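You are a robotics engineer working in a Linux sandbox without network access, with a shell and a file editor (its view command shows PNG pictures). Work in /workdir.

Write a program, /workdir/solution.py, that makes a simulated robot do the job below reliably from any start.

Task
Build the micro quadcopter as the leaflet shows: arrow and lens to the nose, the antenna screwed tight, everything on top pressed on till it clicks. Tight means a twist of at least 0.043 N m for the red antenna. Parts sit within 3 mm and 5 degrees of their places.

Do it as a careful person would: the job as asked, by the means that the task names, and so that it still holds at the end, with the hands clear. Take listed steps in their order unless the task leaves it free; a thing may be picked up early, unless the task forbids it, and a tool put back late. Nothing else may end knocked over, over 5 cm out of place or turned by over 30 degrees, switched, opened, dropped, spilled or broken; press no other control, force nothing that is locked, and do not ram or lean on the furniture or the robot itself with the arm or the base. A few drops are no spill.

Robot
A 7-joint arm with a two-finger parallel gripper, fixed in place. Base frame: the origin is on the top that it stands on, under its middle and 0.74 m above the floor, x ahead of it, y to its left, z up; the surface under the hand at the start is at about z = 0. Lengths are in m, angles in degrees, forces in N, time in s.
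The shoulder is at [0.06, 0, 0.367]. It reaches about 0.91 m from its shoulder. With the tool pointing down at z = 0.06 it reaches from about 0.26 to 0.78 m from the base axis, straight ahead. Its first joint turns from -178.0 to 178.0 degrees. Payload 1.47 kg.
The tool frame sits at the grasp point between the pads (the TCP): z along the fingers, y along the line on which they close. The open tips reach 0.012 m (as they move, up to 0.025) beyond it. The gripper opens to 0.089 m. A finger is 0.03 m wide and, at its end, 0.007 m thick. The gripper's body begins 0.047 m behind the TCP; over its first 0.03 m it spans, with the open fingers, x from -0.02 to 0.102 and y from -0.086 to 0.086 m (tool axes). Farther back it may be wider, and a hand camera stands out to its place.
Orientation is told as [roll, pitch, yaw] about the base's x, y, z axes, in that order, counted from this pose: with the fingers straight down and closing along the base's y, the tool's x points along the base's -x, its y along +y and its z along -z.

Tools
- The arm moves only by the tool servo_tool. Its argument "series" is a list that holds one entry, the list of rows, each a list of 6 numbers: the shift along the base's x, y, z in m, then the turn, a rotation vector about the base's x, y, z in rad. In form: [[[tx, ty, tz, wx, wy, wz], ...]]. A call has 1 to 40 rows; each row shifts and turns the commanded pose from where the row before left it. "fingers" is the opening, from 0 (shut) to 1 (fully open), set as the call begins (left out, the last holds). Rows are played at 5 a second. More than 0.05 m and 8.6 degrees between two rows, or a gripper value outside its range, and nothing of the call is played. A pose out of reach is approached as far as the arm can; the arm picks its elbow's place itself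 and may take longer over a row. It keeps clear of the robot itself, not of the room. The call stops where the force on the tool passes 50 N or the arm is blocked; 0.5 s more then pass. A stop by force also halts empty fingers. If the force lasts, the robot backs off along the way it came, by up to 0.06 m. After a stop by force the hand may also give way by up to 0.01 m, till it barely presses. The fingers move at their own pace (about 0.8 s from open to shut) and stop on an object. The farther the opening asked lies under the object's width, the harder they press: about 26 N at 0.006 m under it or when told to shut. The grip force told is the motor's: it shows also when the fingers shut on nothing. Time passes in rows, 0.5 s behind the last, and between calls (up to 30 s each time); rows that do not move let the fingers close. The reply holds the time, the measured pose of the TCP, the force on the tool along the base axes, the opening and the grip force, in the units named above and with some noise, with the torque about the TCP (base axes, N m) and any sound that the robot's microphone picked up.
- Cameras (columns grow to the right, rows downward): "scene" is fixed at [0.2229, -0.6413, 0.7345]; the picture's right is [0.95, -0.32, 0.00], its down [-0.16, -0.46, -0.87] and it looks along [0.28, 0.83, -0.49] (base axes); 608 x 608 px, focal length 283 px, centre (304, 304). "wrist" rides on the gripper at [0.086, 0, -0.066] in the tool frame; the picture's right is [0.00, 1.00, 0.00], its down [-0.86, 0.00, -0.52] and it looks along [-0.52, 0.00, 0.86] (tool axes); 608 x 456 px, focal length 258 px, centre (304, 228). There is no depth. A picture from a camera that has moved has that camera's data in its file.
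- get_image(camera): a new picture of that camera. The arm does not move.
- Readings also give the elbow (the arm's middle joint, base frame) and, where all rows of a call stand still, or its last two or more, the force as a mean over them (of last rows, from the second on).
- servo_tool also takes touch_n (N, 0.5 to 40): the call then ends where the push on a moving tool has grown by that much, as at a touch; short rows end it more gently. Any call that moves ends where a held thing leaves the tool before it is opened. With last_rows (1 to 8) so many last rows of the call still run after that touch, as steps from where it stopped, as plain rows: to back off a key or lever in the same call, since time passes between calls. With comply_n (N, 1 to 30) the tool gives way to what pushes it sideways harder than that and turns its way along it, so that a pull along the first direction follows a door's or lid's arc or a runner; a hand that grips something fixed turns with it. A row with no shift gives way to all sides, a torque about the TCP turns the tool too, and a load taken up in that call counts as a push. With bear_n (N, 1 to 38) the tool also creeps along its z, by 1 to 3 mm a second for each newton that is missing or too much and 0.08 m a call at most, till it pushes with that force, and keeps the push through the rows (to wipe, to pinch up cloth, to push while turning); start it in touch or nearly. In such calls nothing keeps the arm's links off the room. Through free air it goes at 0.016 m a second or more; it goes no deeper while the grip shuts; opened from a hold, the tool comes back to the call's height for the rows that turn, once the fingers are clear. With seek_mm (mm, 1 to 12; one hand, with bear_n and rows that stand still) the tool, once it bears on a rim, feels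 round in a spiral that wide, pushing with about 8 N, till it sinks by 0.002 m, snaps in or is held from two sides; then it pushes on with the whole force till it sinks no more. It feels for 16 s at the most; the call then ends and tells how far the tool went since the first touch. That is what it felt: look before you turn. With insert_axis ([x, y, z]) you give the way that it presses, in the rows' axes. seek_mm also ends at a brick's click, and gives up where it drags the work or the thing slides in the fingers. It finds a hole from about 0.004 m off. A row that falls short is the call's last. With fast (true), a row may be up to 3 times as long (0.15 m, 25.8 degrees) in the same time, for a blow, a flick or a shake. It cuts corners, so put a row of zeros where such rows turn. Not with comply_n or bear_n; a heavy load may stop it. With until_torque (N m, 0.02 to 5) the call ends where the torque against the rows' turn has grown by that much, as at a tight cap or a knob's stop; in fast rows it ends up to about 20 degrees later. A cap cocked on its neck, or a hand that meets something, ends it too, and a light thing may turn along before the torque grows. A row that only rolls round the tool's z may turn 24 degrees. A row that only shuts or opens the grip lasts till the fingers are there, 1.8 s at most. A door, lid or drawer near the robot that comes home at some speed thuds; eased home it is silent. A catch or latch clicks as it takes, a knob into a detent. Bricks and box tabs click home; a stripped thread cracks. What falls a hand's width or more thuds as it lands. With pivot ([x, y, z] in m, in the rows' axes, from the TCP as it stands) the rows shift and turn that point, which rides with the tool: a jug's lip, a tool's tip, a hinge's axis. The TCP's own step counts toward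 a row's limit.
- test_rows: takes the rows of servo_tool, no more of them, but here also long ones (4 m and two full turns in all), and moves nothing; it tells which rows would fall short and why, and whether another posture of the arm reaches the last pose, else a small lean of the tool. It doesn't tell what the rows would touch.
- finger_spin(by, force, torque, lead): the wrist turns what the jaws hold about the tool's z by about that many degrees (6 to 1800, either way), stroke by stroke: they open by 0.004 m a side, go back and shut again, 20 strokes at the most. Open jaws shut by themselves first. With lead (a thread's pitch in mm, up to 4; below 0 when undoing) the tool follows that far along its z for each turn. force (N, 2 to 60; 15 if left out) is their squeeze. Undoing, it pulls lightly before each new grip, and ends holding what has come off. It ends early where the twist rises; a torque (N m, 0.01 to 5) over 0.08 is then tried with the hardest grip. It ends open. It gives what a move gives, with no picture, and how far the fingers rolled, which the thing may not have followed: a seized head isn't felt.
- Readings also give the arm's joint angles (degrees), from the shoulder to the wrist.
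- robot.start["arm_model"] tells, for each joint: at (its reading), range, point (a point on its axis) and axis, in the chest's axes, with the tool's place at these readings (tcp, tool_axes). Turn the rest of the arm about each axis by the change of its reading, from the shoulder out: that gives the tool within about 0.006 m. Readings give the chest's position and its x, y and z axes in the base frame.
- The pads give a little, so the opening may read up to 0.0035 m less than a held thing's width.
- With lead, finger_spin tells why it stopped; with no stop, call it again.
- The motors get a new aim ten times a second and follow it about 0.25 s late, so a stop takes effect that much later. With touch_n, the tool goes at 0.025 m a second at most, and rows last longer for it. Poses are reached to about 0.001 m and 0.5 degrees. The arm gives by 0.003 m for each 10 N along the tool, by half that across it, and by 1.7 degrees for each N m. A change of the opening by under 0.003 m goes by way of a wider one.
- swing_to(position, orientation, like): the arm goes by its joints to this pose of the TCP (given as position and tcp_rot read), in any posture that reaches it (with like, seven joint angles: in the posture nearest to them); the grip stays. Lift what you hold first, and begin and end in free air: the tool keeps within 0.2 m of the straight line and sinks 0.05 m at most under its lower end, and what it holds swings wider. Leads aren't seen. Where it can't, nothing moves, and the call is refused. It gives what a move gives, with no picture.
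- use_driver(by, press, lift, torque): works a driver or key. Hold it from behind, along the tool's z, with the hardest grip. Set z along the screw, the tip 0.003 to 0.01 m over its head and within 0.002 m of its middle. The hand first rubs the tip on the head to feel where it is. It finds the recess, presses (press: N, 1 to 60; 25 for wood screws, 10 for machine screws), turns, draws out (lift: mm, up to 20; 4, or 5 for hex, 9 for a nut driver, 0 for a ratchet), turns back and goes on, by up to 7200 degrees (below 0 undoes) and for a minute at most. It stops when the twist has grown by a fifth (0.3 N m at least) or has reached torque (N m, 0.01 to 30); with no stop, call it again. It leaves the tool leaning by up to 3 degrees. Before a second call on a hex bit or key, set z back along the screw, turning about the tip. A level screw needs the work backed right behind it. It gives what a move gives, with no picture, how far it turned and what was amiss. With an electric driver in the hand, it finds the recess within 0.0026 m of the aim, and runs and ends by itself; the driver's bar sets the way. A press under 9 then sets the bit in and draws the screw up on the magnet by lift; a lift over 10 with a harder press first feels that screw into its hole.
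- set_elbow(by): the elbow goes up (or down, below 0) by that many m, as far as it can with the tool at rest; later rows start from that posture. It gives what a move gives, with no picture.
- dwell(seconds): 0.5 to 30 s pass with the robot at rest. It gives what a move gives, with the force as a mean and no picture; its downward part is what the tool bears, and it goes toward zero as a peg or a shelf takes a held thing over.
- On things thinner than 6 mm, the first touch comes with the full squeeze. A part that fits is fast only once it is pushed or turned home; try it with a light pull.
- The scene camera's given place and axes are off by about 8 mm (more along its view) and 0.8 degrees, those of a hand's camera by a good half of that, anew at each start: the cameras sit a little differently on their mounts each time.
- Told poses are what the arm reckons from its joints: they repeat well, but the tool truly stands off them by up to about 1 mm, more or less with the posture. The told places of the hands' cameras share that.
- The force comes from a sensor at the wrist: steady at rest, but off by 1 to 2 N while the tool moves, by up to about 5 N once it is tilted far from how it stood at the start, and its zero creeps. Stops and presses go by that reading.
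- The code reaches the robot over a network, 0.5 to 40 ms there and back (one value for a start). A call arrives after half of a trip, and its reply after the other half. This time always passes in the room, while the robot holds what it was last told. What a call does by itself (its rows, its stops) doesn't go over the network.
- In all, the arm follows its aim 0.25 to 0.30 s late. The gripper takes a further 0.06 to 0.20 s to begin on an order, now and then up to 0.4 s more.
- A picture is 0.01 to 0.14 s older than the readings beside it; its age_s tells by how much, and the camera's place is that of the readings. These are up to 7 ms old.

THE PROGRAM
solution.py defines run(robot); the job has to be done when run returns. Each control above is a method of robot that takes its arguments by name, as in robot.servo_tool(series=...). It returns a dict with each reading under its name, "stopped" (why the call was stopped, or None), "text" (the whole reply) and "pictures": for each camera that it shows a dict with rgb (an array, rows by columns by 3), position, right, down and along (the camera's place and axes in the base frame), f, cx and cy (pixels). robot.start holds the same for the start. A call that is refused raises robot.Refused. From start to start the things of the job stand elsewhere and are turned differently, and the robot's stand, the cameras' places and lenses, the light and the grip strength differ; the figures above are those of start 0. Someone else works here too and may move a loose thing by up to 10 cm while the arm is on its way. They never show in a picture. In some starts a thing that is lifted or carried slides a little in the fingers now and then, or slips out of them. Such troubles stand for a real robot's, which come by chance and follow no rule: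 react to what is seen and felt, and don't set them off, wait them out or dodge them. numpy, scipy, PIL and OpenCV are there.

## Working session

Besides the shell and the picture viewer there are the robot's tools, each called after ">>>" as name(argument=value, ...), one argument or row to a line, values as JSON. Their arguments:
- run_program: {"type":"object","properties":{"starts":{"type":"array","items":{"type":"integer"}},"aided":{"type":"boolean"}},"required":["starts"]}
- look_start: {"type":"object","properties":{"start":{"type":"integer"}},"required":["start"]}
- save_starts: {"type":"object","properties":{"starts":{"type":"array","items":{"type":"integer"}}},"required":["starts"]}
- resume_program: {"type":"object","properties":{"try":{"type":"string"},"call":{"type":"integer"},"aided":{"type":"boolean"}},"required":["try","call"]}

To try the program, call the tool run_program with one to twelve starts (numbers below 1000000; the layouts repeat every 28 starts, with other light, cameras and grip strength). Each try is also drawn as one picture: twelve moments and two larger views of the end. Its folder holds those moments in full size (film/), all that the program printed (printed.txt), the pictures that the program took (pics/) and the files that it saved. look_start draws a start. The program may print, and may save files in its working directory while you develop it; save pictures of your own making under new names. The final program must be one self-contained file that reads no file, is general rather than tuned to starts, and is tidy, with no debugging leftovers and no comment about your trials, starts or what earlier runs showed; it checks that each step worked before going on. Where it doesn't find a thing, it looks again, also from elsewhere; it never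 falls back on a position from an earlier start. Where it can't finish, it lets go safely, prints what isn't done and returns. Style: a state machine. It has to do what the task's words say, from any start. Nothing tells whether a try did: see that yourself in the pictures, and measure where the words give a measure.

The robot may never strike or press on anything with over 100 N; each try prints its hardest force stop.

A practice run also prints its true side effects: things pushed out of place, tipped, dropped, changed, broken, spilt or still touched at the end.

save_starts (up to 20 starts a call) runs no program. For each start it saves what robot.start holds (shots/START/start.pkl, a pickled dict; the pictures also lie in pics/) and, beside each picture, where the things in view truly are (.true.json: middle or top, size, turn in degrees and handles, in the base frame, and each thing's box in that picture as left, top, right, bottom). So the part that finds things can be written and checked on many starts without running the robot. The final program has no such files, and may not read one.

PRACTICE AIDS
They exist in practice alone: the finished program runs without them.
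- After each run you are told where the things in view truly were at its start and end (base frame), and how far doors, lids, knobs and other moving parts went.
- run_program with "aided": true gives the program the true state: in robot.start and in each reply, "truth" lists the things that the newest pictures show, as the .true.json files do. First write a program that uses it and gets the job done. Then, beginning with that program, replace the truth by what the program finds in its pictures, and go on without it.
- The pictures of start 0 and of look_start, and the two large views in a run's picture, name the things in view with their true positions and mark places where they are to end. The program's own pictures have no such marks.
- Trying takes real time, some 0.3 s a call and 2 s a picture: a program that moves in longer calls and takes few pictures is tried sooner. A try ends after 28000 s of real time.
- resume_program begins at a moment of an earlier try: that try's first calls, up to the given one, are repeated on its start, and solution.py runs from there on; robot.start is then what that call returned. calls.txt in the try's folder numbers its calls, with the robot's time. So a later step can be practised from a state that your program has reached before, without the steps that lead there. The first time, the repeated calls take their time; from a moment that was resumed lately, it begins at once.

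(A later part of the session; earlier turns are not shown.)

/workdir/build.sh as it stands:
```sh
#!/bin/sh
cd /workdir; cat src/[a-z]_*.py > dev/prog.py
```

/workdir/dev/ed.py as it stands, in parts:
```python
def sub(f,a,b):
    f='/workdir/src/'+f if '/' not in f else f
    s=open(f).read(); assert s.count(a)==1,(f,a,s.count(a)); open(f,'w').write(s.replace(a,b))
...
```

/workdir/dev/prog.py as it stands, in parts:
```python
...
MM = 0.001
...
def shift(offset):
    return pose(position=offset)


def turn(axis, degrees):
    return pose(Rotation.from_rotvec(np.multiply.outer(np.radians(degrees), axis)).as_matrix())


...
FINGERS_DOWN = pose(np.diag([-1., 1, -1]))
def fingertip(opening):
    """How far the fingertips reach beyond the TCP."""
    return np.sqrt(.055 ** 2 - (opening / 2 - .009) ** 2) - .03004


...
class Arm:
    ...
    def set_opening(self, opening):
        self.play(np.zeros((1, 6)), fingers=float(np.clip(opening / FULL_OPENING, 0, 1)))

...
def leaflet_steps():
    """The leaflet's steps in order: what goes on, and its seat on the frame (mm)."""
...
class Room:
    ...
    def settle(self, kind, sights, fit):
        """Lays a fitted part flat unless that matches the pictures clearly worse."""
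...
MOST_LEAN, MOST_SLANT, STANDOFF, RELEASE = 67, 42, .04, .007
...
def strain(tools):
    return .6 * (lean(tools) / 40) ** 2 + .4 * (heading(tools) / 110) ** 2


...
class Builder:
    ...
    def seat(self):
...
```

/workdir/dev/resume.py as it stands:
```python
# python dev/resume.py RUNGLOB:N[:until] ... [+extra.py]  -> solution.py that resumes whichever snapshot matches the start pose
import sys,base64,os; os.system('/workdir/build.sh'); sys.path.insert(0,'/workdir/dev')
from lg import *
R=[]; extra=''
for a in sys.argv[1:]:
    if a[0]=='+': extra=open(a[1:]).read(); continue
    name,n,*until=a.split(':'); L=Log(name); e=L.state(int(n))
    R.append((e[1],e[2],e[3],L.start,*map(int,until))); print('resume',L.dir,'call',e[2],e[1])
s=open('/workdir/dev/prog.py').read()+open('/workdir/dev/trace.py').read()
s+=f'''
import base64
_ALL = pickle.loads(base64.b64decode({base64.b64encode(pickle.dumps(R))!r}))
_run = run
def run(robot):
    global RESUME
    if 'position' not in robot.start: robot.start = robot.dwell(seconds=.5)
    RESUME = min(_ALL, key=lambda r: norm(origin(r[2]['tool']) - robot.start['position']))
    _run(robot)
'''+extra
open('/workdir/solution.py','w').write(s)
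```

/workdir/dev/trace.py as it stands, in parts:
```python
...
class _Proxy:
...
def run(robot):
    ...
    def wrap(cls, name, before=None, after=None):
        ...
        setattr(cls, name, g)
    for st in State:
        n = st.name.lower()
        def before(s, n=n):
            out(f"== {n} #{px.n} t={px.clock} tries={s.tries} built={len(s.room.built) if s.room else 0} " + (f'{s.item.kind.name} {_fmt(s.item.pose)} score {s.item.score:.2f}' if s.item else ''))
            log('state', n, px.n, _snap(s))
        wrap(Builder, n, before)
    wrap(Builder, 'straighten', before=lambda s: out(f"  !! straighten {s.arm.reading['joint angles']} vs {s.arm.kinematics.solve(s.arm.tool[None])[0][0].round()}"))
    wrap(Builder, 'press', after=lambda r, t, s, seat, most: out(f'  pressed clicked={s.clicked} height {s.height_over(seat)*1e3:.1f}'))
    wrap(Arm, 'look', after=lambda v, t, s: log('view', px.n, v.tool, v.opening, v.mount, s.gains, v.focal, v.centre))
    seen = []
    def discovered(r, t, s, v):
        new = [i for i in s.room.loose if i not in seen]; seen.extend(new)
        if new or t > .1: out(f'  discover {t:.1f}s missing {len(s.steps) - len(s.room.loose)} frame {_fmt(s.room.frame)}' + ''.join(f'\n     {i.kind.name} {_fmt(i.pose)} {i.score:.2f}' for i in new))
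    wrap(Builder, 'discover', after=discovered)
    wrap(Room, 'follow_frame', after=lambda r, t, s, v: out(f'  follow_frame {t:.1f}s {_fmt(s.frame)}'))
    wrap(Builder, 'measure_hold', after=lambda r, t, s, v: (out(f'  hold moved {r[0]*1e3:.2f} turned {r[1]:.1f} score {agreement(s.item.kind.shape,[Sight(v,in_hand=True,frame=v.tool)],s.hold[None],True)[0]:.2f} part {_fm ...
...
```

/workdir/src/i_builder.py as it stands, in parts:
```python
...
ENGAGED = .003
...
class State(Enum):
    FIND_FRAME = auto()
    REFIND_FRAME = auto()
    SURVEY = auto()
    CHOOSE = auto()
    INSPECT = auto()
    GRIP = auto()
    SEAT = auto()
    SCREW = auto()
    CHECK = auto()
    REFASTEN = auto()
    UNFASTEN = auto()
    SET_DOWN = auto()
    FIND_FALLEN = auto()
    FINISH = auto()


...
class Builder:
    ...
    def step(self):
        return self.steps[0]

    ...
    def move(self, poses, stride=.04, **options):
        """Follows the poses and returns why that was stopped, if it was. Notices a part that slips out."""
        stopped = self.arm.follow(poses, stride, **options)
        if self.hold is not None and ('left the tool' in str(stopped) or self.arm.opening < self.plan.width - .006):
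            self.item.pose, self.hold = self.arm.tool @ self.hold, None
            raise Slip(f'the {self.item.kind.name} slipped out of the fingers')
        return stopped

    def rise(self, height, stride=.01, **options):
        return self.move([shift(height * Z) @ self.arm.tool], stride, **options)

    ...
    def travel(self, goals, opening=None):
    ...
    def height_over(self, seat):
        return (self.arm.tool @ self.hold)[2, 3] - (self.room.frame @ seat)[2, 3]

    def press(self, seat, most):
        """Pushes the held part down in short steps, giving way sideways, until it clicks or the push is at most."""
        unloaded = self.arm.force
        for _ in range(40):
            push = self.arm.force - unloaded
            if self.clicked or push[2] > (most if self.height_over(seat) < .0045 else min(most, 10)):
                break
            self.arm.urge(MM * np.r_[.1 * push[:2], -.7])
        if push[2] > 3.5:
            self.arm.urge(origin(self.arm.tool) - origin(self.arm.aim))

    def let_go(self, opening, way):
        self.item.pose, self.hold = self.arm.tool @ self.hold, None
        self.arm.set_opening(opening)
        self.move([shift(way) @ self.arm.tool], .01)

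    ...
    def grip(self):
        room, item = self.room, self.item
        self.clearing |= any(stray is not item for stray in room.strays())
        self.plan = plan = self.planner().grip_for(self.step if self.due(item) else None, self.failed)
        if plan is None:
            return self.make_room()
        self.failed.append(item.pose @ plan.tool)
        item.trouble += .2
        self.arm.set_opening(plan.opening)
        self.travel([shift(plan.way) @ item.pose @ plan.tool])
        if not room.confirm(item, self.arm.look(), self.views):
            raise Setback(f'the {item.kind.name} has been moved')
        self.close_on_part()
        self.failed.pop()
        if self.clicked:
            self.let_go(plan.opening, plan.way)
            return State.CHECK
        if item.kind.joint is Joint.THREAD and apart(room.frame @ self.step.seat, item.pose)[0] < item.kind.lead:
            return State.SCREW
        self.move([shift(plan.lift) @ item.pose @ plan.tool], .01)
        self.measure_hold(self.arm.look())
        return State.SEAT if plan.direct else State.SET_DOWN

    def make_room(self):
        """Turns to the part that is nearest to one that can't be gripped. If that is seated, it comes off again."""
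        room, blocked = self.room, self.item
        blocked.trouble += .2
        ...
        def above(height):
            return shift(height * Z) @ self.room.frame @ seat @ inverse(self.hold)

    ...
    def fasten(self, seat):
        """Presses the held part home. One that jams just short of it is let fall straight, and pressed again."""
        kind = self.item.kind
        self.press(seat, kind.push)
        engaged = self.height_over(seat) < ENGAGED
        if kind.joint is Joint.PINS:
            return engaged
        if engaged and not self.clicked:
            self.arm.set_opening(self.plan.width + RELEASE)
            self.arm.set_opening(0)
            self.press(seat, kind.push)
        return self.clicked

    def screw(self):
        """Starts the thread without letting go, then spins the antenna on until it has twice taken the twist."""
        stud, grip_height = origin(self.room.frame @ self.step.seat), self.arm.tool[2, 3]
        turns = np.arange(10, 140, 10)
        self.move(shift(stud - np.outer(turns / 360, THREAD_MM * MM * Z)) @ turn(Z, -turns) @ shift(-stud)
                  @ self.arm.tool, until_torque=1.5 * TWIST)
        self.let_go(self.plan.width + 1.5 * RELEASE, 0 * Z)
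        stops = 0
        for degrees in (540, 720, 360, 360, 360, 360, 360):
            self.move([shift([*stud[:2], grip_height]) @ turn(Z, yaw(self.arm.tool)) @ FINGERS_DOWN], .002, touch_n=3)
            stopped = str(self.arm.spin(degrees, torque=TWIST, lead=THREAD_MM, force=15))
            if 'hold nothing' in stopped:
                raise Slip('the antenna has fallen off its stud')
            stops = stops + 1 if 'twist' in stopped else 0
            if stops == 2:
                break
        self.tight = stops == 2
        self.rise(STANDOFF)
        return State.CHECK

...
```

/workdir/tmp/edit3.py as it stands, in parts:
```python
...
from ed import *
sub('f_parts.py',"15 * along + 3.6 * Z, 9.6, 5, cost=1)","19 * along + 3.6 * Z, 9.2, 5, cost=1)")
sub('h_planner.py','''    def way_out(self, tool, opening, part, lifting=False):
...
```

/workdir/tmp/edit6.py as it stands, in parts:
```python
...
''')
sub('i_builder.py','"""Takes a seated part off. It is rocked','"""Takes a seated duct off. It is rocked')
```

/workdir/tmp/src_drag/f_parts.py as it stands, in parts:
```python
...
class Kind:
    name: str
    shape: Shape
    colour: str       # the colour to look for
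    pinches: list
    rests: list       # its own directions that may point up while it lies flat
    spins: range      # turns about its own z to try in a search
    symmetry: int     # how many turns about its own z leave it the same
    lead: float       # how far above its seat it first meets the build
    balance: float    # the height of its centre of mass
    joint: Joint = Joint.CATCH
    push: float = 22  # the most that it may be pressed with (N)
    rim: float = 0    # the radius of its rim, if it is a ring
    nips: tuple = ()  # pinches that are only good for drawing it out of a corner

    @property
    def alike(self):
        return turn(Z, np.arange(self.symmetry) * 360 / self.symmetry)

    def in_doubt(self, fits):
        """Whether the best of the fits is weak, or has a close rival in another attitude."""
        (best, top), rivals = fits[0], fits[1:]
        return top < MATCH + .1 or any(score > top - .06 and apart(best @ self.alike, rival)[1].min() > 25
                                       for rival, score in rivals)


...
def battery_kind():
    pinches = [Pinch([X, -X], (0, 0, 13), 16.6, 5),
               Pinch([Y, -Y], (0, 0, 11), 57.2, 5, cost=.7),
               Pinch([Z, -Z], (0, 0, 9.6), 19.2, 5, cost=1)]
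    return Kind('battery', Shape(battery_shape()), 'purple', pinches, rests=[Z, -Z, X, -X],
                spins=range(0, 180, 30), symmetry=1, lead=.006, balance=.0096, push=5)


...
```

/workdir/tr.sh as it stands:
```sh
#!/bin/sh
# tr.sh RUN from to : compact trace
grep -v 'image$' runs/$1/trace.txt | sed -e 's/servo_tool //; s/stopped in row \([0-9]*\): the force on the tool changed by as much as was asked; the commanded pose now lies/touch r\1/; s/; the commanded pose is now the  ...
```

>>> resume_program(
  try="035_start98",
  call=374,
)

```text
start 98: the program ran to its end; ended at 672 s after 56 calls; force stops 0; side effects: none; picture: runs/036_start98/film.png
truly, at the start (base frame, m): green flight controller middle [0.574, 0.311, 0.025], turned 136.0 degrees; blue camera middle [0.637, 0.362, 0.028], turned -70.0 degrees; yellow cover middle [0.781, 0.219, 0.017], turned 3.0 degrees; slim purple battery middle [0.637, 0.225, 0.028], turned -88.0 degrees; red antenna middle [0.543, 0.405, 0.048], turned -43.0 degrees; white duct middle [0.363, 0.093, 0.011], turned 169.0 degrees; white duct middle [0.31, 0.202, 0.029], turned -83.0 degrees; white duct middle [0.223, 0.38, 0.029], turned -103.0 degrees; white duct middle [0.353, 0.282, 0.029], turned -3.0 degrees; orange propeller middle [0.661, 0.285, 0.025], turned 65.0 degrees; orange propeller middle [0.661, 0.104, 0.007], turned -139.0 degrees; green propeller middle [0.586, 0.091, 0.007], turned 160.0 degrees; green propeller middle [0.425, 0.199, 0.025], turned 9.0 degrees; carbon frame middle [0.475, 0.28, 0.042], turned 0.0 degrees; blue jig board middle [0.475, 0.28, 0.017], turned 0.0 degrees; quadcopter leaflet middle [0.493, 0.56, 0.133], turned -2.0 degrees
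truly, at the end (base frame, m): blue camera middle [0.475, 0.228, 0.047], turned 0.0 degrees; yellow cover middle [0.475, 0.279, 0.05], turned 180.0 degrees; slim purple battery middle [0.475, 0.279, 0.066], turned 0.0 degrees; red antenna middle [0.475, 0.326, 0.072], turned -30.0 degrees; white duct middle [0.525, 0.321, 0.048], turned 1.0 degrees; white duct middle [0.425, 0.321, 0.048], turned -120.0 degrees; white duct middle [0.525, 0.237, 0.048], turned 0.0 degrees; white duct middle [0.425, 0.237, 0.048], turned 0.0 degrees; orange propeller middle [0.525, 0.321, 0.058], turned 0.0 degrees; orange propeller middle [0.425, 0.237, 0.058], turned 180.0 degrees; green propeller middle [0.425, 0.321, 0.058], turned 180.0 degrees; green propeller middle [0.525, 0.237, 0.058], turned 1.0 degrees; carbon frame middle [0.475, 0.279, 0.042], turned 0.0 degrees; blue jig board middle [0.475, 0.28, 0.017], turned 0.0 degrees; quadcopter leaflet middle [0.493, 0.56, 0.133], turned -2.0 degrees
The quadcopter is built.
clock 671.9 calls 430 cpu 5 rss 180
```

```bash
cd /workdir && export OMP_NUM_THREADS=1 OPENBLAS_NUM_THREADS=1 && cat > tmp/x_turn.py <<'E'

for _s in leaflet_steps()[5:]:
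    _s.seat = _s.seat @ turn(Z, 60 if _s.kind.rim else 90)
E
python dev/resume.py 035_start95:179 +tmp/x_turn.py
```

```text
resume /workdir/runs/035_start95 call 179 inspect
```

>>> resume_program(
  try="035_start95",
  call=179,
)

```text
start 95: the program ran to its end; ended at 662 s after 253 calls; force stops 0; side effects: none; picture: runs/037_start95/film.png
truly, at the start (base frame, m): green flight controller middle [0.764, 0.168, 0.025], turned 0.0 degrees; blue camera middle [0.486, 0.332, 0.028], turned 98.0 degrees; yellow cover middle [0.4, 0.219, 0.031], turned -49.0 degrees; slim purple battery middle [0.527, 0.119, 0.028], turned -104.0 degrees; red antenna middle [0.354, 0.342, 0.048], turned -94.0 degrees; white duct middle [0.285, 0.155, 0.029], turned 0.0 degrees; white duct middle [0.342, 0.074, 0.023], turned -43.0 degrees; white duct middle [0.275, 0.32, 0.029], turned 72.0 degrees; white duct middle [0.466, 0.04, 0.011], turned 168.0 degrees; orange propeller middle [0.408, 0.142, 0.025], turned -9.0 degrees; orange propeller middle [0.799, 0.242, 0.025], turned -45.0 degrees; green propeller middle [0.614, 0.128, 0.025], turned -47.0 degrees; green propeller middle [0.759, 0.352, 0.025], turned 89.0 degrees; carbon frame middle [0.525, 0.23, 0.042], turned 0.0 degrees; blue jig board middle [0.525, 0.23, 0.017], turned 0.0 degrees
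truly, at the end (base frame, m): blue camera middle [0.525, 0.179, 0.047], turned -1.0 degrees; yellow cover middle [0.525, 0.23, 0.05], turned 0.0 degrees; slim purple battery middle [0.525, 0.23, 0.066], turned 0.0 degrees; red antenna middle [0.525, 0.277, 0.072], turned -109.0 degrees; white duct middle [0.475, 0.188, 0.048], turned -60.0 degrees; white duct middle [0.575, 0.188, 0.048], turned -56.0 degrees; white duct middle [0.475, 0.272, 0.048], turned 180.0 degrees; white duct middle [0.575, 0.272, 0.048], turned -179.0 degrees; orange propeller middle [0.575, 0.272, 0.058], turned 90.0 degrees; orange propeller middle [0.475, 0.188, 0.058], turned -89.0 degrees; green propeller middle [0.575, 0.188, 0.058], turned 90.0 degrees; green propeller middle [0.475, 0.272, 0.058], turned 91.0 degrees; carbon frame middle [0.525, 0.23, 0.042], turned 0.0 degrees; blue jig board middle [0.525, 0.23, 0.017], turned 0.0 degrees; quadcopter leaflet middle [0.487, 0.508, 0.133], turned 0.0 degrees
The quadcopter is built.
clock 661.5 calls 432 cpu 34 rss 271
```

```bash
cd /workdir && ./tr.sh 035_start86 121 152 170; echo; ./tr.sh 035_start90 139 162 170; echo;  ./tr.sh 035_start92 142 165 170; echo; ./tr.sh 035_start96 133 157 170
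```

```text
  #121 t=171.8 1 {fingers: 0.367} p=[0.613,0.2576,0.1126] rot=[0.0,0.0,120.1] F=[-0.4,0.2,0.3] w=0.032 g=0.1 j=[36,44,-14,92,13,46,77]
  #123 t=175.9 17 p=[0.6069,0.2626,0.0921] rot=[0.1,0.2,-121.2] F=[-0.1,0.4,0.6] w=0.032 g=0.2 j=[17,45,10,93,-10,43,-27]
  confirm True (607.6,262.6,18.0) tilt 0.0 yaw 148.9
  #126 t=178.3 9 {touch_n: 4} p=[0.6063,0.2628,0.0502] rot=[0.1,0.1,-121.3] F=[-0.3,0.3,0.4] w=0.032 g=0.0 j=[18,50,9,92,-11,39,-26]
  #127 t=179.1 1 {touch_n: 4} p=[0.6064,0.2627,0.0504] rot=[0.1,0.1,-121.3] F=[-0.3,0.0,0.3] w=0.032 g=0.1 j=[18,50,9,92,-11,39,-26]
  #128 t=180.2 1 {fingers: 0.0} p=[0.6067,0.2628,0.0503] rot=[0.1,0.1,-120.8] F=[-0.2,0.0,0.4] w=0.0169 g=21.8 j=[18,50,9,92,-11,39,-27]
  #129 t=181.8 5 p=[0.6069,0.2624,0.0905] rot=[-0.2,-0.2,-120.8] F=[-0.3,0.4,-0.4] w=0.0169 g=21.4 j=[17,45,10,93,-10,43,-27]
  hold moved 0.35 turned 0.1 score 0.68 part (606.8,262.4,57.9) tilt 0.4 yaw 149.0
== seat #130 t=181.8 tries=0 built=3 battery (607.6,262.6,18.0) tilt 0.0 yaw 148.9 score 0.81
  #132 t=187.8 26 p=[0.326,0.279,0.1076] rot=[-0.1,0.1,90.4] F=[-0.1,0.2,-0.2] w=0.0169 g=21.6 j=[62,12,-15,146,8,22,130]
  hold moved 0.39 turned 0.9 score 0.62 part (325.8,278.6,75.1) tilt 0.3 yaw 0.9
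  frame (326.0,278.9,26.0) tilt 0.0 yaw 0.1
  #134 t=189.1 3 {touch_n: 3} p=[0.3264,0.279,0.0968] rot=[-0.1,0.1,89.9] F=[-0.5,0.1,-0.1] w=0.0169 g=21.6 j=[62,14,-14,146,9,20,130]
  #135 t=190.9 6 {touch_n: 3} p=[0.3256,0.2791,0.0913] rot=[-0.6,-0.1,89.4] F=[-0.4,0.5,0.1] w=0.0169 g=21.9 j=[62,15,-14,147,10,18,130]
  #136 t=191.6 1 p=[0.3256,0.2792,0.0907] rot=[-0.6,-0.1,89.4] F=[-0.4,0.3,1.2] w=0.0169 g=22.4 j=[62,15,-14,147,10,18,130]
  #137 t=192.4 1 p=[0.3257,0.2795,0.0895] rot=[-0.5,-0.1,89.4] F=[-0.3,1.0,0.4] w=0.0169 g=21.7 j=[62,16,-13,146,10,18,130] HEARD snap
  pressed clicked=True height 0.5
  #138 t=193.3 1 {fingers: 0.265} p=[0.3261,0.2784,0.0894] rot=[-0.5,-0.1,89.4] F=[-0.3,0.3,0.4] w=0.0231 g=0.1 j=[62,15,-13,147,10,18,129] HEARD pop
  #139 t=194.7 4 p=[0.3262,0.278,0.1289] rot=[-0.5,-0.1,89.4] F=[-0.3,0.0,0.4] w=0.0231 g=0.0 j=[64,8,-16,147,4,25,134]
== check #139 t=194.7 tries=0 built=3 battery (325.7,279.2,57.0) tilt 0.3 yaw -0.1 score 0.81
  on_seat True clicked=True score 0.77 off (0.2,-0.1,0.4) tilt 0.9 yaw -0.4
== choose #140 t=194.7 tries=0 built=4 
== refasten #140 t=194.7 tries=0 built=4 
  #141 t=195.8 1 {fingers: 0.367} p=[0.3263,0.2781,0.1288] rot=[-0.4,-0.1,89.4] F=[-0.4,0.0,0.2] w=0.0333 g=0.0 j=[64,8,-16,147,5,25,134]
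  #143 t=201.4 25 p=[0.3262,0.2781,0.129] rot=[-0.1,0.2,-89.9] F=[-0.3,0.2,0.3] w=0.0333 g=0.0 j=[41,8,5,147,-1,26,-43]
  #145 t=203.6 8 {touch_n: 4} p=[0.3273,0.2782,0.0895] rot=[-0.1,0.2,-90.0] F=[-0.2,0.4,0.4] w=0.0333 g=0.0 j=[46,15,0,146,1,18,-44]
  #146 t=204.4 1 {touch_n: 4} p=[0.3268,0.2779,0.089] rot=[-0.1,0.2,-90.0] F=[-0.5,0.2,0.2] w=0.0333 g=0.0 j=[46,15,0,146,1,18,-44]
  #147 t=205.5 1 {fingers: 0.0} p=[0.326,0.2786,0.0894] rot=[0.1,-0.1,-89.9] F=[-1.2,0.1,1.4] w=0.0169 g=22.1 j=[47,15,-1,146,0,19,-44] HEARD snap
  pressed clicked=True height -0.0
  #148 t=206.7 1 {fingers: 0.367} p=[0.3262,0.2784,0.0892] rot=[0.1,-0.1,-89.9] F=[-0.3,0.2,0.2] w=0.0333 g=0.2 j=[47,15,-1,146,0,19,-44]
  #149 t=208.0 4 p=[0.3258,0.2771,0.1286] rot=[0.1,-0.1,-89.9] F=[-0.1,0.1,0.1] w=0.0333 g=0.1 j=[46,7,0,147,0,26,-44]
== choose #149 t=208.0 tries=0 built=4 battery (326.0,278.9,56.5) tilt 0.0 yaw 0.1 score 0.81
== refind_frame #149 t=208.0 tries=0 built=4 battery (326.0,278.9,56.5) tilt 0.0 yaw 0.1 score 0.81
  #151 t=209.7 5 {fingers: 1.0} p=[0.3282,0.291,0.1299] rot=[0.1,-0.1,-105.2] F=[-0.2,0.0,0.3] w=0.0889 g=0.1 j=[48,9,-1,144,0,27,-28]

== seat #139 t=190.6 tries=0 built=3 battery (518.5,140.8,19.1) tilt 3.2 yaw -135.6 score 0.80
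  #141 t=195.4 20 p=[0.476,0.279,0.1066] rot=[0.1,0.7,-89.5] F=[-0.1,0.1,-0.1] w=0.0171 g=28.1 j=[25,27,8,122,-6,31,-52]
  hold moved 0.46 turned 1.0 score 0.66 part (476.2,279.1,74.2) tilt 1.0 yaw 0.2
  frame (475.2,279.7,26.0) tilt 0.0 yaw -0.1
  #143 t=196.8 3 {touch_n: 3} p=[0.4762,0.279,0.0963] rot=[-0.4,1.7,-89.5] F=[0.0,-0.1,-0.1] w=0.0171 g=27.4 j=[24,29,9,122,-6,30,-54]
  #144 t=198.5 6 {touch_n: 3} p=[0.476,0.2792,0.0913] rot=[-0.6,1.8,-89.6] F=[-1.7,0.2,0.5] w=0.0171 g=28.2 j=[24,29,9,122,-6,29,-54]
  #145 t=199.3 1 p=[0.476,0.2793,0.0911] rot=[-0.5,1.8,-89.6] F=[-1.0,-0.3,2.0] w=0.0171 g=27.4 j=[24,29,9,122,-6,29,-54]
  #146 t=200.1 1 p=[0.476,0.2793,0.091] rot=[-0.5,1.8,-89.5] F=[-0.6,0.4,2.4] w=0.0171 g=27.8 j=[24,29,9,122,-6,29,-54]
  #147 t=200.8 1 p=[0.4758,0.2797,0.0903] rot=[-0.6,1.8,-89.7] F=[-1.7,0.8,2.5] w=0.0171 g=27.0 j=[24,30,9,122,-6,29,-54] HEARD snap,pop
  pressed clicked=True height 1.4
  #148 t=202.3 1 {fingers: 0.265} p=[0.4762,0.2792,0.0886] rot=[-0.7,1.3,-89.9] F=[0.4,0.2,0.6] w=0.0239 g=0.1 j=[24,30,9,121,-6,29,-53]
  #149 t=203.7 4 p=[0.4763,0.2793,0.1288] rot=[-0.7,1.4,-89.9] F=[-0.1,0.1,0.2] w=0.0239 g=0.1 j=[23,24,10,122,-5,34,-54]
== check #149 t=203.7 tries=0 built=3 battery (475.6,280.4,57.9) tilt 0.3 yaw 0.1 score 0.80
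  on_seat True clicked=True score 0.66 off (0.2,0.3,1.0) tilt 0.4 yaw -0.1
== choose #150 t=203.7 tries=0 built=4 
== refasten #150 t=203.7 tries=0 built=4 
  #151 t=204.8 1 {fingers: 0.367} p=[0.4771,0.2793,0.1286] rot=[-0.7,1.3,-89.9] F=[-0.2,0.1,0.4] w=0.0327 g=0.1 j=[23,24,10,121,-5,34,-54]
  #153 t=206.1 3 p=[0.4762,0.2797,0.1298] rot=[-0.3,0.1,-89.9] F=[-0.3,0.0,0.4] w=0.0327 g=0.1 j=[25,24,9,121,-6,35,-52]
  #155 t=208.4 9 {touch_n: 4} p=[0.476,0.2796,0.0886] rot=[0.2,0.0,-90.4] F=[0.1,0.4,0.1] w=0.0327 g=0.1 j=[26,30,8,121,-8,29,-50]
  #156 t=209.6 1 {fingers: 0.0} p=[0.4758,0.2796,0.0886] rot=[0.1,0.0,-90.4] F=[-0.3,0.4,0.3] w=0.0171 g=27.6 j=[26,30,8,121,-8,29,-50]
  #157 t=210.3 1 p=[0.4758,0.2796,0.0886] rot=[0.1,0.0,-90.4] F=[-1.1,-0.2,2.4] w=0.0171 g=27.9 j=[26,30,8,121,-8,30,-50]
  #158 t=211.1 1 p=[0.4758,0.2796,0.0886] rot=[0.1,0.0,-90.3] F=[-0.7,-0.4,2.7] w=0.0171 g=28.2 j=[26,30,8,121,-8,29,-50]
  #159 t=211.9 1 p=[0.4759,0.2797,0.0886] rot=[0.1,0.0,-90.3] F=[-1.9,-1.0,4.7] w=0.0171 g=28.4 j=[26,30,8,121,-8,30,-50]
  #160 t=212.6 1 p=[0.4759,0.2797,0.0886] rot=[0.1,0.0,-90.3] F=[-0.9,-0.4,3.1] w=0.0171 g=28.1 j=[26,30,8,121,-8,30,-50]
  pressed clicked=False height 0.0
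  #161 t=213.8 1 {fingers: 0.367} p=[0.4759,0.2797,0.0885] rot=[0.1,0.0,-90.3] F=[-0.1,-0.1,0.4] w=0.0327 g=0.1 j=[26,30,8,121,-8,29,-50]
  #162 t=215.2 4 p=[0.4764,0.2792,0.1283] rot=[0.1,0.0,-90.3] F=[-0.1,-0.1,0.2] w=0.0327 g=0.0 j=[25,24,9,122,-7,35,-51]

== seat #142 t=177.6 tries=0 built=3 battery (439.4,-221.6,18.0) tilt 0.0 yaw -136.9 score 0.74
  #144 t=181.1 14 p=[0.4635,-0.0651,0.1073] rot=[0.3,1.1,-135.2] F=[-0.2,-0.3,-0.3] w=0.0169 g=28.5 j=[-27,15,16,142,-9,22,-48]
  hold moved 0.58 turned 0.9 score 0.64 part (463.1,-65.8,73.8) tilt 0.2 yaw -45.7
  frame (463.1,-66.1,26.0) tilt 0.0 yaw -44.7
  #146 t=182.4 3 {touch_n: 3} p=[0.464,-0.066,0.0978] rot=[0.3,1.1,-134.0] F=[0.0,-0.3,-0.1] w=0.0169 g=27.7 j=[-27,17,16,142,-10,21,-48]
  #147 t=184.2 6 {touch_n: 3} p=[0.4631,-0.0662,0.0921] rot=[0.2,1.1,-134.0] F=[0.1,-0.2,-0.1] w=0.0169 g=27.5 j=[-27,18,15,142,-11,20,-48]
  #148 t=184.9 1 p=[0.463,-0.0662,0.0909] rot=[0.2,1.1,-134.0] F=[-0.2,-0.2,0.1] w=0.0169 g=28.1 j=[-26,18,15,142,-11,20,-48]
  #149 t=185.7 1 p=[0.4628,-0.0663,0.0901] rot=[0.2,1.0,-134.0] F=[-0.7,-0.1,1.5] w=0.0169 g=27.8 j=[-26,18,15,142,-12,20,-47] HEARD snap
  pressed clicked=True height 0.1
  #150 t=186.9 1 {fingers: 0.265} p=[0.4634,-0.0662,0.0899] rot=[0.5,1.3,-134.0] F=[-0.1,-0.2,0.4] w=0.0239 g=0.0 j=[-26,18,15,142,-12,19,-47] HEARD pop
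  #151 t=188.2 4 p=[0.4631,-0.066,0.1294] rot=[0.5,1.3,-134.0] F=[0.1,-0.4,0.5] w=0.0239 g=0.1 j=[-29,11,18,143,-6,26,-51]
== check #151 t=188.2 tries=0 built=3 battery (462.4,-67.0,56.6) tilt 0.3 yaw -44.5 score 0.74
  on_seat True clicked=True score 0.69 off (0.7,0.3,0.7) tilt 0.2 yaw -0.2
== choose #152 t=188.2 tries=0 built=4 
== refasten #152 t=188.2 tries=0 built=4 
  #153 t=189.3 1 {fingers: 0.367} p=[0.4632,-0.066,0.1294] rot=[0.5,1.3,-134.0] F=[-0.1,-0.3,0.1] w=0.0328 g=0.0 j=[-29,11,18,143,-6,26,-51]
  #155 t=190.5 3 p=[0.4627,-0.0663,0.129] rot=[0.0,0.0,-134.7] F=[-0.2,-0.1,0.0] w=0.0328 g=0.0 j=[-28,11,18,142,-8,27,-49]
  #157 t=192.7 8 {touch_n: 4} p=[0.463,-0.0664,0.0893] rot=[0.1,0.1,-134.7] F=[-0.4,-0.1,0.2] w=0.0328 g=0.1 j=[-28,19,16,141,-14,21,-44]
  #158 t=193.8 1 {fingers: 0.0} p=[0.4629,-0.0663,0.0893] rot=[0.0,0.0,-134.7] F=[-0.4,0.0,0.5] w=0.0172 g=27.0 j=[-28,19,16,141,-14,21,-44]
  #159 t=194.6 1 p=[0.463,-0.0664,0.0893] rot=[0.0,0.0,-134.7] F=[-1.1,0.2,2.9] w=0.0172 g=28.3 j=[-28,19,16,141,-14,21,-44]
  #160 t=195.3 1 p=[0.4631,-0.0664,0.0893] rot=[0.0,0.0,-134.7] F=[-2.3,0.3,5.7] w=0.0172 g=28.0 j=[-28,19,16,141,-14,21,-44]
  #161 t=196.1 1 p=[0.4632,-0.0664,0.0893] rot=[0.0,0.0,-134.7] F=[-1.2,0.0,3.2] w=0.0169 g=27.9 j=[-28,19,16,141,-14,21,-44]
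  pressed clicked=False height 0.0
  #162 t=197.2 1 {fingers: 0.367} p=[0.4631,-0.0664,0.0892] rot=[0.0,0.0,-134.7] F=[-0.3,-0.2,0.2] w=0.0328 g=0.0 j=[-28,19,16,141,-14,21,-44]
  #163 t=198.8 4 p=[0.4628,-0.0664,0.1286] rot=[0.0,0.0,-134.7] F=[-0.1,-0.1,0.3] w=0.0328 g=0.0 j=[-30,12,20,142,-9,28,-48]
  #164 t=200.5 1 {fingers: 0.612} p=[0.463,-0.0664,0.1285] rot=[0.0,0.0,-134.7] F=[-0.3,-0.1,0.3] w=0.0541 g=0.0 j=[-30,12,20,142,-9,28,-48]

== seat #133 t=178.7 tries=0 built=3 battery (709.1,355.2,18.0) tilt 0.0 yaw -166.7 score 0.84
  #135 t=184.7 26 p=[0.4283,0.2799,0.1005] rot=[-0.4,10.5,-0.3] F=[-0.2,0.1,-0.3] w=0.0579 g=27.6 j=[-1,33,36,121,-20,43,-131]
  hold moved 0.83 turned 0.4 score 0.76 part (426.1,279.6,74.6) tilt 0.5 yaw -0.5
  frame (425.8,279.0,26.0) tilt 0.0 yaw -0.1
  #137 t=186.1 3 {touch_n: 3} p=[0.4287,0.279,0.09] rot=[0.0,10.3,0.3] F=[-0.2,0.0,0.0] w=0.0579 g=27.3 j=[0,34,36,121,-21,41,-131]
  #138 t=187.8 6 {touch_n: 3} p=[0.4286,0.2787,0.0842] rot=[0.0,10.3,0.2] F=[-0.2,0.2,-0.3] w=0.0579 g=27.3 j=[0,35,35,121,-22,40,-131]
  #139 t=188.5 1 p=[0.4285,0.2787,0.0841] rot=[0.0,10.2,0.2] F=[-0.2,0.1,0.0] w=0.0579 g=27.7 j=[0,35,35,121,-22,40,-131]
  #140 t=189.3 1 p=[0.4287,0.2789,0.0839] rot=[0.0,10.2,0.3] F=[-0.5,0.0,2.3] w=0.0579 g=27.4 j=[0,35,35,121,-22,40,-131]
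  #141 t=190.0 1 p=[0.4289,0.279,0.0836] rot=[0.0,10.2,0.3] F=[-1.4,-0.8,5.0] w=0.0579 g=27.0 j=[0,35,35,121,-22,40,-131] HEARD snap
  #142 t=190.8 1 p=[0.4288,0.279,0.0839] rot=[0.0,10.3,0.2] F=[-0.5,-0.1,1.9] w=0.0579 g=27.5 j=[0,35,35,121,-22,40,-131] HEARD pop
  pressed clicked=True height 1.5
  #143 t=191.7 1 {fingers: 0.722} p=[0.4288,0.2789,0.0838] rot=[0.0,10.3,0.2] F=[-0.3,0.2,0.2] w=0.064 g=0.1 j=[0,35,35,121,-22,40,-131]
  #144 t=193.3 5 p=[0.4293,0.2794,0.1241] rot=[0.0,10.2,0.3] F=[-0.4,-0.1,0.4] w=0.064 g=0.0 j=[-3,30,39,121,-18,45,-133]
== check #144 t=193.3 tries=0 built=3 battery (426.7,278.8,58.0) tilt 0.1 yaw -0.1 score 0.84
  on_seat True clicked=True score 0.74 off (0.0,0.2,2.0) tilt 0.4 yaw 0.2
== choose #145 t=193.3 tries=0 built=4 
== refasten #145 t=193.3 tries=0 built=4 
  #146 t=194.8 1 {fingers: 0.367} p=[0.4293,0.2794,0.1237] rot=[0.0,10.2,0.3] F=[-0.2,-0.1,0.1] w=0.0326 g=0.1 j=[-3,30,39,121,-18,45,-133]
  #147 t=195.8 set_elbow  {by: 0.3} p=[0.4293,0.2792,0.1235] rot=[0.0,10.3,0.2] F=[-0.3,0.2,0.1] w=0.0326 g=0.1 j=[6,27,30,122,-10,44,-138]
  #149 t=199.4 15 p=[0.4251,0.2792,0.1295] rot=[0.1,-0.1,-90.0] F=[0.0,-0.1,0.0] w=0.0326 g=0.0 j=[25,18,12,131,-8,31,-47]
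  #151 t=201.8 9 {touch_n: 4} p=[0.4254,0.2792,0.0896] rot=[0.1,-0.1,-90.0] F=[-0.2,-0.2,0.1] w=0.0326 g=0.0 j=[26,24,10,130,-10,26,-45]
  #152 t=202.9 1 {fingers: 0.0} p=[0.4254,0.2793,0.0897] rot=[0.1,-0.1,-90.0] F=[-0.3,-0.2,0.0] w=0.0166 g=27.6 j=[26,24,10,130,-10,26,-45]
  #153 t=203.6 1 p=[0.4254,0.2793,0.0897] rot=[0.1,-0.1,-90.0] F=[-0.2,-0.2,0.1] w=0.0166 g=27.7 j=[26,24,10,130,-10,26,-45]
  #154 t=204.4 1 p=[0.4255,0.2792,0.0887] rot=[0.1,-0.1,-90.0] F=[0.0,0.1,0.0] w=0.0166 g=28.2 j=[26,25,10,130,-10,26,-45] HEARD snap
  pressed clicked=True height -1.0
  #155 t=205.5 1 {fingers: 0.367} p=[0.4255,0.2792,0.0887] rot=[0.1,-0.1,-90.0] F=[-0.2,-0.2,-0.1] w=0.0326 g=0.1 j=[26,25,10,130,-10,26,-45]
  #156 t=207.1 5 p=[0.4251,0.2791,0.1285] rot=[0.1,-0.1,-90.0] F=[0.0,-0.1,0.0] w=0.0326 g=0.0 j=[25,18,12,131,-8,31,-47]
== choose #156 t=207.1 tries=0 built=4 battery (425.8,279.0,56.5) tilt 0.0 yaw -0.1 score 0.84
== refind_frame #156 t=207.1 tries=0 built=4 battery (425.8,279.0,56.5) tilt 0.0 yaw -0.1 score 0.84
```

```bash
cd /workdir && for d in runs/02[5-9]_* runs/03[015]_*; do [ -f $d/trace.txt ] && awk -v d=$d '/^== /{st=$2; part=$7} /HEARD.*pop/{print d, st, part, $1}' $d/trace.txt; done; echo; for d in runs/02[5-9]_* runs/03[015]_*; do [ -f $d/trace.txt ] && grep -c "== seat.*battery" $d/trace.txt; done | awk '{n+=($1>0)} END{print n, "runs with battery"}'; for d in runs/031_* runs/035_*; do awk -v d=$d '/^== /{st=$2; part=$7} st=="seat" && part=="battery" && /pressed/{print d, $0}' $d/trace.txt; done
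```

```text
runs/025_start60 grip orange #597
runs/026_start60 grip duct #588
runs/027_start66 grip duct #465
runs/029_start60 set_down duct #594
runs/030_start57 unfasten duct #426
runs/030_start57 unfasten duct #427
runs/030_start57 unfasten duct #469
runs/030_start57 set_down duct #472
runs/030_start57 unfasten battery #495
runs/030_start57 seat battery #627
runs/030_start57 refasten  #635
runs/031_start78 seat battery #170
runs/031_start79 seat battery #141
runs/031_start82 seat battery #134
runs/031_start83 seat battery #155
runs/035_start86 seat battery #138
runs/035_start90 seat battery #147
runs/035_start92 seat battery #150
runs/035_start96 seat battery #142

25 runs with battery
runs/031_start75   pressed clicked=True height 0.4
runs/031_start76   pressed clicked=True height 0.3
runs/031_start77   pressed clicked=True height 1.2
runs/031_start78   pressed clicked=True height -0.3
runs/031_start79   pressed clicked=True height 0.3
runs/031_start80   pressed clicked=True height 0.1
runs/031_start82   pressed clicked=True height 0.3
runs/031_start83   pressed clicked=True height 0.1
runs/031_start84   pressed clicked=True height 0.1
runs/031_start88   pressed clicked=True height 0.8
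runs/031_start93   pressed clicked=True height 1.8
runs/031_start94   pressed clicked=True height 0.7
runs/035_start85   pressed clicked=True height 1.7
runs/035_start86   pressed clicked=True height 0.5
runs/035_start87   pressed clicked=True height 1.2
runs/035_start89   pressed clicked=True height 0.3
runs/035_start90   pressed clicked=True height 1.4
runs/035_start91   pressed clicked=True height 0.9
runs/035_start92   pressed clicked=True height 0.1
runs/035_start95   pressed clicked=True height -0.3
runs/035_start96   pressed clicked=True height 1.5
runs/035_start97   pressed clicked=True height 0.4
runs/035_start98   pressed clicked=True height 0.4
runs/035_start99   pressed clicked=True height 0.9
```

```bash
cd /workdir && export OMP_NUM_THREADS=1 OPENBLAS_NUM_THREADS=1 && rm -rf tmp/src_036 && cp -r src tmp/src_036 && python - <<'E'
import sys; sys.path.insert(0,'dev')
from ed import *
sub('f_parts.py',"    push: float = 22  # the most that it may be pressed with (N)\n","    push: float = 22  # the most that it may be pressed with while it is held (N)\n")
sub('f_parts.py',"balance=.0096, push=5)","balance=.0096, push=0)")
sub('i_builder.py',"    SCREW = auto()\n","    PRESS = auto()\n    SCREW = auto()\n")
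sub('i_builder.py',"    def press(self, seat, most):","    def push(self, seat, most):")
s=open('src/i_builder.py').read().replace('self.press(','self.push('); open('src/i_builder.py','w').write(s)
sub('i_builder.py','''                    return State.SCREW
            else:
''','''                    return State.SCREW
            elif not kind.push:
                self.move([nudge @ above(ENGAGED)], .001, touch_n=3)
                if self.height_over(seat) < kind.lead - 1.5 * MM:
                    self.let_go(width + RELEASE, way)
                    return State.PRESS
            else:
''')
sub('i_builder.py','''    def screw(self):
''','''    def press(self):
        """Presses a part that lies on its seat home with the shut fingertips, which leaves it free to settle."""
        top = self.room.frame @ self.step.seat @ shift(self.item.kind.shape.corners[:, 2].max() * Z)
        tools = top @ turn(Z, [90, -90]) @ FINGERS_DOWN @ shift(-fingertip(0) * Z)
        tool = tools[strain(tools).argmin()]
        if not self.clicked:
            self.arm.set_opening(0)
            self.travel([shift(.015 * Z) @ tool])
            self.move([shift(.004 * Z) @ tool], .004, touch_n=3)
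            self.move([shift(-.004 * Z) @ tool], .0007, touch_n=8)
            self.rise(STANDOFF)
        return State.CHECK

    def screw(self):
''')
sub('/workdir/dev/trace.py',"wrap(Builder, 'press', after","wrap(Builder, 'push', after")
E
for r in 031_start78 031_start79 031_start82 031_start83 035_start86 035_start90 035_start92 035_start96; do echo $r $(grep "== seat.*battery" runs/$r/trace.txt | tail -1); done
python dev/resume.py 035_start86:130:4 035_start90:139:4 035_start92:142:4 035_start96:133:4
```

```text
031_start78 == seat #161 t=227.1 tries=0 built=3 battery (447.0,339.1,18.0) tilt 0.0 yaw -47.6 score 0.87
031_start79 == seat #131 t=169.4 tries=0 built=3 battery (261.9,410.8,18.0) tilt 0.0 yaw -90.8 score 0.66
031_start82 == seat #126 t=162.7 tries=0 built=3 battery (672.6,286.1,18.0) tilt 0.0 yaw -153.2 score 0.83
031_start83 == seat #147 t=200.2 tries=0 built=3 battery (544.6,233.5,18.0) tilt 0.0 yaw -22.4 score 0.83
035_start86 == seat #130 t=181.8 tries=0 built=3 battery (607.6,262.6,18.0) tilt 0.0 yaw 148.9 score 0.81
035_start90 == seat #139 t=190.6 tries=0 built=3 battery (518.5,140.8,19.1) tilt 3.2 yaw -135.6 score 0.80
035_start92 == seat #142 t=177.6 tries=0 built=3 battery (439.4,-221.6,18.0) tilt 0.0 yaw -136.9 score 0.74
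035_start96 == seat #133 t=178.7 tries=0 built=3 battery (709.1,355.2,18.0) tilt 0.0 yaw -166.7 score 0.84
resume /workdir/runs/035_start86 call 130 seat
resume /workdir/runs/035_start90 call 139 seat
resume /workdir/runs/035_start92 call 142 seat
resume /workdir/runs/035_start96 call 133 seat
```

>>> resume_program(
  try="035_start86",
  call=130,
)

```text
start 86: the program ran to its end; ended at 208 s after 16 calls; force stops 0; side effects: none; picture: runs/038_start86/film.png
truly, at the start (base frame, m): green flight controller middle [0.568, 0.11, 0.007], turned 21.0 degrees; blue camera middle [0.476, 0.185, 0.028], turned -116.0 degrees; yellow cover middle [0.509, 0.287, 0.031], turned 123.0 degrees; slim purple battery middle [0.607, 0.264, 0.028], turned 149.0 degrees; red antenna middle [0.175, 0.16, 0.027], turned -86.0 degrees; white duct middle [0.202, 0.245, 0.029], turned -22.0 degrees; white duct middle [0.266, 0.102, 0.011], turned 90.0 degrees; white duct middle [0.085, 0.305, 0.029], turned 0.0 degrees; white duct middle [0.261, 0.381, 0.029], turned -86.0 degrees; orange propeller middle [0.659, 0.313, 0.007], turned -62.0 degrees; orange propeller middle [0.271, 0.182, 0.025], turned 15.0 degrees; green propeller middle [0.126, 0.229, 0.025], turned 132.0 degrees; green propeller middle [0.337, 0.115, 0.007], turned -119.0 degrees; carbon frame middle [0.325, 0.28, 0.042], turned 0.0 degrees; blue jig board middle [0.325, 0.28, 0.017], turned 0.0 degrees; quadcopter leaflet middle [0.316, 0.544, 0.133], turned 3.0 degrees
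truly, at the end (base frame, m): blue camera middle [0.326, 0.228, 0.047], turned 0.0 degrees; yellow cover middle [0.326, 0.28, 0.05], turned -180.0 degrees; slim purple battery middle [0.326, 0.28, 0.066], turned 0.0 degrees; red antenna middle [0.175, 0.16, 0.027], turned -86.0 degrees; white duct middle [0.202, 0.245, 0.029], turned -22.0 degrees; white duct middle [0.266, 0.102, 0.011], turned 90.0 degrees; white duct middle [0.085, 0.305, 0.029], turned 0.0 degrees; white duct middle [0.261, 0.381, 0.029], turned -86.0 degrees; orange propeller middle [0.659, 0.313, 0.007], turned -62.0 degrees; orange propeller middle [0.271, 0.182, 0.025], turned 15.0 degrees; green propeller middle [0.126, 0.229, 0.025], turned 132.0 degrees; green propeller middle [0.337, 0.115, 0.007], turned -119.0 degrees; carbon frame middle [0.326, 0.28, 0.042], turned 0.0 degrees; quadcopter leaflet middle [0.316, 0.544, 0.133], turned 3.0 degrees; blue jig board middle [0.325, 0.28, 0.017], turned 0.0 degrees
Not done: antenna, duct, duct, duct, duct, orange propeller, green propeller, green propeller, orange propeller.
clock 207.5 calls 146 cpu 1 rss 163
```

>>> resume_program(
  try="035_start96",
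  call=133,
)

```text
start 96: the program ran to its end; ended at 204 s after 17 calls; force stops 0; side effects: none; picture: runs/039_start96/film.png
truly, at the start (base frame, m): green flight controller middle [0.501, 0.383, 0.025], turned 45.0 degrees; blue camera middle [0.674, 0.282, 0.028], turned -37.0 degrees; yellow cover middle [0.622, 0.35, 0.031], turned 168.0 degrees; slim purple battery middle [0.708, 0.356, 0.028], turned -166.0 degrees; red antenna middle [0.555, 0.257, 0.048], turned 71.0 degrees; white duct middle [0.252, 0.091, 0.011], turned 110.0 degrees; white duct middle [0.285, 0.205, 0.029], turned 0.0 degrees; white duct middle [0.185, 0.305, 0.029], turned 0.0 degrees; white duct middle [0.307, 0.339, 0.029], turned -56.0 degrees; orange propeller middle [0.35, 0.152, 0.025], turned 9.0 degrees; orange propeller middle [0.691, 0.184, 0.025], turned 146.0 degrees; green propeller middle [0.493, 0.175, 0.025], turned 12.0 degrees; green propeller middle [0.576, 0.101, 0.006], turned -179.0 degrees; carbon frame middle [0.425, 0.28, 0.042], turned 0.0 degrees; blue jig board middle [0.425, 0.28, 0.017], turned 0.0 degrees
truly, at the end (base frame, m): blue camera middle [0.425, 0.228, 0.047], turned 0.0 degrees; yellow cover middle [0.425, 0.28, 0.05], turned -180.0 degrees; slim purple battery middle [0.425, 0.28, 0.066], turned 0.0 degrees; red antenna middle [0.555, 0.257, 0.048], turned 71.0 degrees; white duct middle [0.252, 0.091, 0.011], turned 110.0 degrees; white duct middle [0.285, 0.205, 0.029], turned 0.0 degrees; white duct middle [0.185, 0.305, 0.029], turned 0.0 degrees; white duct middle [0.307, 0.339, 0.029], turned -56.0 degrees; orange propeller middle [0.35, 0.152, 0.025], turned 9.0 degrees; orange propeller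 middle [0.691, 0.184, 0.025], turned 146.0 degrees; green propeller middle [0.493, 0.175, 0.025], turned 12.0 degrees; green propeller middle [0.576, 0.101, 0.006], turned -179.0 degrees; carbon frame middle [0.425, 0.28, 0.042], turned 0.0 degrees; blue jig board middle [0.425, 0.28, 0.017], turned 0.0 degrees; quadcopter leaflet middle [0.539, 0.545, 0.133], turned -4.0 degrees
Not done: antenna, duct, duct, duct, duct, orange propeller, green propeller, green propeller, orange propeller.
clock 204.5 calls 150 cpu 1 rss 164
```

```bash
cd /workdir && ./tr.sh 038_start86 130 160 170; ./tr.sh 039_start96 130 160 170
```

```text
== seat #130 t=0 tries=0 built=3 battery (607.6,262.6,18.0) tilt 0.0 yaw 148.9 score 0.81
  #132 t=187.9 26 p=[0.3268,0.2787,0.1076] rot=[0.5,0.1,90.3] F=[-0.1,0.1,-0.1] w=0.0169 g=21.8 j=[62,12,-14,146,9,23,129]
  hold moved 0.36 turned 0.6 score 0.62 part (326.3,278.3,75.1) tilt 0.8 yaw 0.4
  frame (326.0,279.0,26.0) tilt 0.0 yaw 0.0
  #134 t=189.6 3 {touch_n: 3} p=[0.3262,0.2793,0.0968] rot=[-0.2,0.3,89.8] F=[-0.1,0.2,-0.3] w=0.0169 g=22.7 j=[62,14,-14,146,9,20,130]
  #135 t=191.2 5 {touch_n: 3} p=[0.3262,0.2796,0.0917] rot=[-0.2,0.3,89.9] F=[-0.5,0.1,-0.2] w=0.0169 g=21.6 j=[62,15,-14,146,10,20,130]
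  #136 t=192.1 1 {fingers: 0.265} p=[0.3263,0.2797,0.0916] rot=[-0.4,0.2,89.9] F=[-0.1,-0.1,0.4] w=0.0231 g=0.1 j=[62,15,-14,146,10,19,130]
  #137 t=193.5 4 p=[0.3271,0.279,0.1315] rot=[-0.4,0.2,89.9] F=[-0.2,0.1,0.0] w=0.0231 g=0.2 j=[64,8,-17,147,4,26,134]
== press #137 t=193.5 tries=0 built=3 battery (326.1,279.1,59.2) tilt 0.2 yaw 0.0 score 0.81
  #138 t=194.6 1 {fingers: 0.0} p=[0.3271,0.279,0.1314] rot=[-0.4,0.2,89.9] F=[-0.3,0.2,0.1] w=0.0 g=17.8 j=[64,8,-17,147,4,26,134]
  #140 t=200.3 25 p=[0.327,0.279,0.1154] rot=[-0.1,0.1,-90.1] F=[-0.4,0.4,0.5] w=0.0 g=17.4 j=[47,10,-1,146,1,23,-44]
  #141 t=201.4 3 {touch_n: 3} p=[0.3268,0.2793,0.1034] rot=[-0.1,0.0,-90.1] F=[-0.3,-0.1,0.4] w=0.0 g=16.6 j=[47,12,-1,146,1,21,-44]
  #142 t=203.6 12 {touch_n: 8} p=[0.3267,0.279,0.0998] rot=[-0.1,0.0,-90.1] F=[-0.2,0.2,0.9] w=0.0 g=15.8 j=[47,13,-1,146,1,21,-44] STOP touch r8 on the rows line,as far 
  #143 t=205.2 5 p=[0.3271,0.2792,0.1398] rot=[-0.1,0.1,-90.1] F=[-0.1,0.2,0.4] w=0.0 g=17.4 j=[47,6,-1,146,0,28,-44]
== check #143 t=205.2 tries=0 built=3 battery (326.1,279.1,59.2) tilt 0.2 yaw 0.0 score 0.81
  on_seat True clicked=True score 0.75 off (0.1,0.3,1.3) tilt 0.1 yaw -0.8
== finish #144 t=205.2 tries=0 built=4 
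  #146 t=207.5 8 {fingers: 1.0} p=[0.3241,0.3673,0.2438] rot=[-0.1,0.0,-90.0] F=[-0.3,0.2,0.2] w=0.0889 g=0.0 j=[49,3,5,128,0,49,-36]
== seat #133 t=0 tries=0 built=3 battery (709.1,355.2,18.0) tilt 0.0 yaw -166.7 score 0.84
  #135 t=184.8 26 p=[0.4284,0.2806,0.1018] rot=[-0.1,10.5,-0.6] F=[-0.3,0.0,-0.4] w=0.0579 g=27.1 j=[-1,33,37,121,-20,43,-131]
  hold moved 0.88 turned 0.3 score 0.78 part (426.1,280.4,76.0) tilt 0.2 yaw -0.8
  frame (425.6,279.1,26.0) tilt 0.0 yaw -0.1
  #137 t=186.4 3 {touch_n: 3} p=[0.4283,0.2791,0.0904] rot=[0.2,10.3,-0.1] F=[-0.3,0.0,0.0] w=0.0579 g=27.6 j=[-1,34,36,121,-21,41,-131]
  #138 t=188.2 6 {touch_n: 3} p=[0.4279,0.279,0.0859] rot=[0.2,10.3,-0.1] F=[0.0,0.0,-0.2] w=0.0579 g=27.4 j=[0,35,35,121,-21,40,-131]
  #139 t=189.1 1 {fingers: 0.722} p=[0.4279,0.279,0.0859] rot=[0.2,10.3,-0.1] F=[0.0,0.1,0.2] w=0.064 g=0.0 j=[0,35,35,121,-21,40,-131]
  #140 t=190.7 5 p=[0.4275,0.2794,0.1263] rot=[0.2,10.3,-0.1] F=[-0.3,0.1,0.1] w=0.064 g=0.0 j=[-3,29,39,122,-17,45,-133]
== press #140 t=190.7 tries=0 built=3 battery (425.7,278.9,60.0) tilt 0.2 yaw -0.4 score 0.84
  #141 t=192.2 1 {fingers: 0.0} p=[0.4276,0.2794,0.1262] rot=[0.2,10.3,0.0] F=[-0.3,0.1,0.1] w=0.0 g=22.7 j=[-3,29,39,122,-17,45,-133]
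  #142 t=193.2 set_elbow  {by: 0.3} p=[0.4279,0.2795,0.1262] rot=[0.2,10.3,0.0] F=[-0.1,-0.2,0.2] w=0.0 g=22.8 j=[6,26,30,122,-10,44,-138]
  #144 t=196.8 15 p=[0.4255,0.2799,0.115] rot=[0.1,0.2,-90.1] F=[0.0,-0.3,0.1] w=0.0 g=22.8 j=[26,21,11,131,-8,29,-47]
  #145 t=197.9 3 {touch_n: 3} p=[0.4257,0.2795,0.104] rot=[0.1,0.2,-90.0] F=[0.0,-0.3,0.1] w=0.0 g=22.4 j=[26,22,11,131,-9,27,-46]
  #146 t=200.4 12 {touch_n: 8} p=[0.4254,0.279,0.1011] rot=[0.1,0.2,-90.0] F=[-0.3,-0.3,0.9] w=0.0 g=22.4 j=[26,23,11,131,-9,27,-46] STOP touch r10 on the rows line,as fa
  #147 t=201.9 5 p=[0.4254,0.2795,0.141] rot=[0.1,0.2,-90.0] F=[-0.1,-0.3,-0.1] w=0.0 g=22.9 j=[24,17,13,131,-6,33,-48]
== check #147 t=201.9 tries=0 built=3 battery (425.7,278.9,60.0) tilt 0.2 yaw -0.4 score 0.84
  on_seat True clicked=True score 0.86 off (0.1,0.4,0.9) tilt 0.3 yaw -0.7
== finish #148 t=201.9 tries=0 built=4 
  #150 t=204.5 9 {fingers: 1.0} p=[0.4468,0.3629,0.2448] rot=[-0.1,-0.2,-105.0] F=[-0.1,-0.1,0.0] w=0.089 g=0.1 j=[29,17,16,110,-6,54,-28]
```

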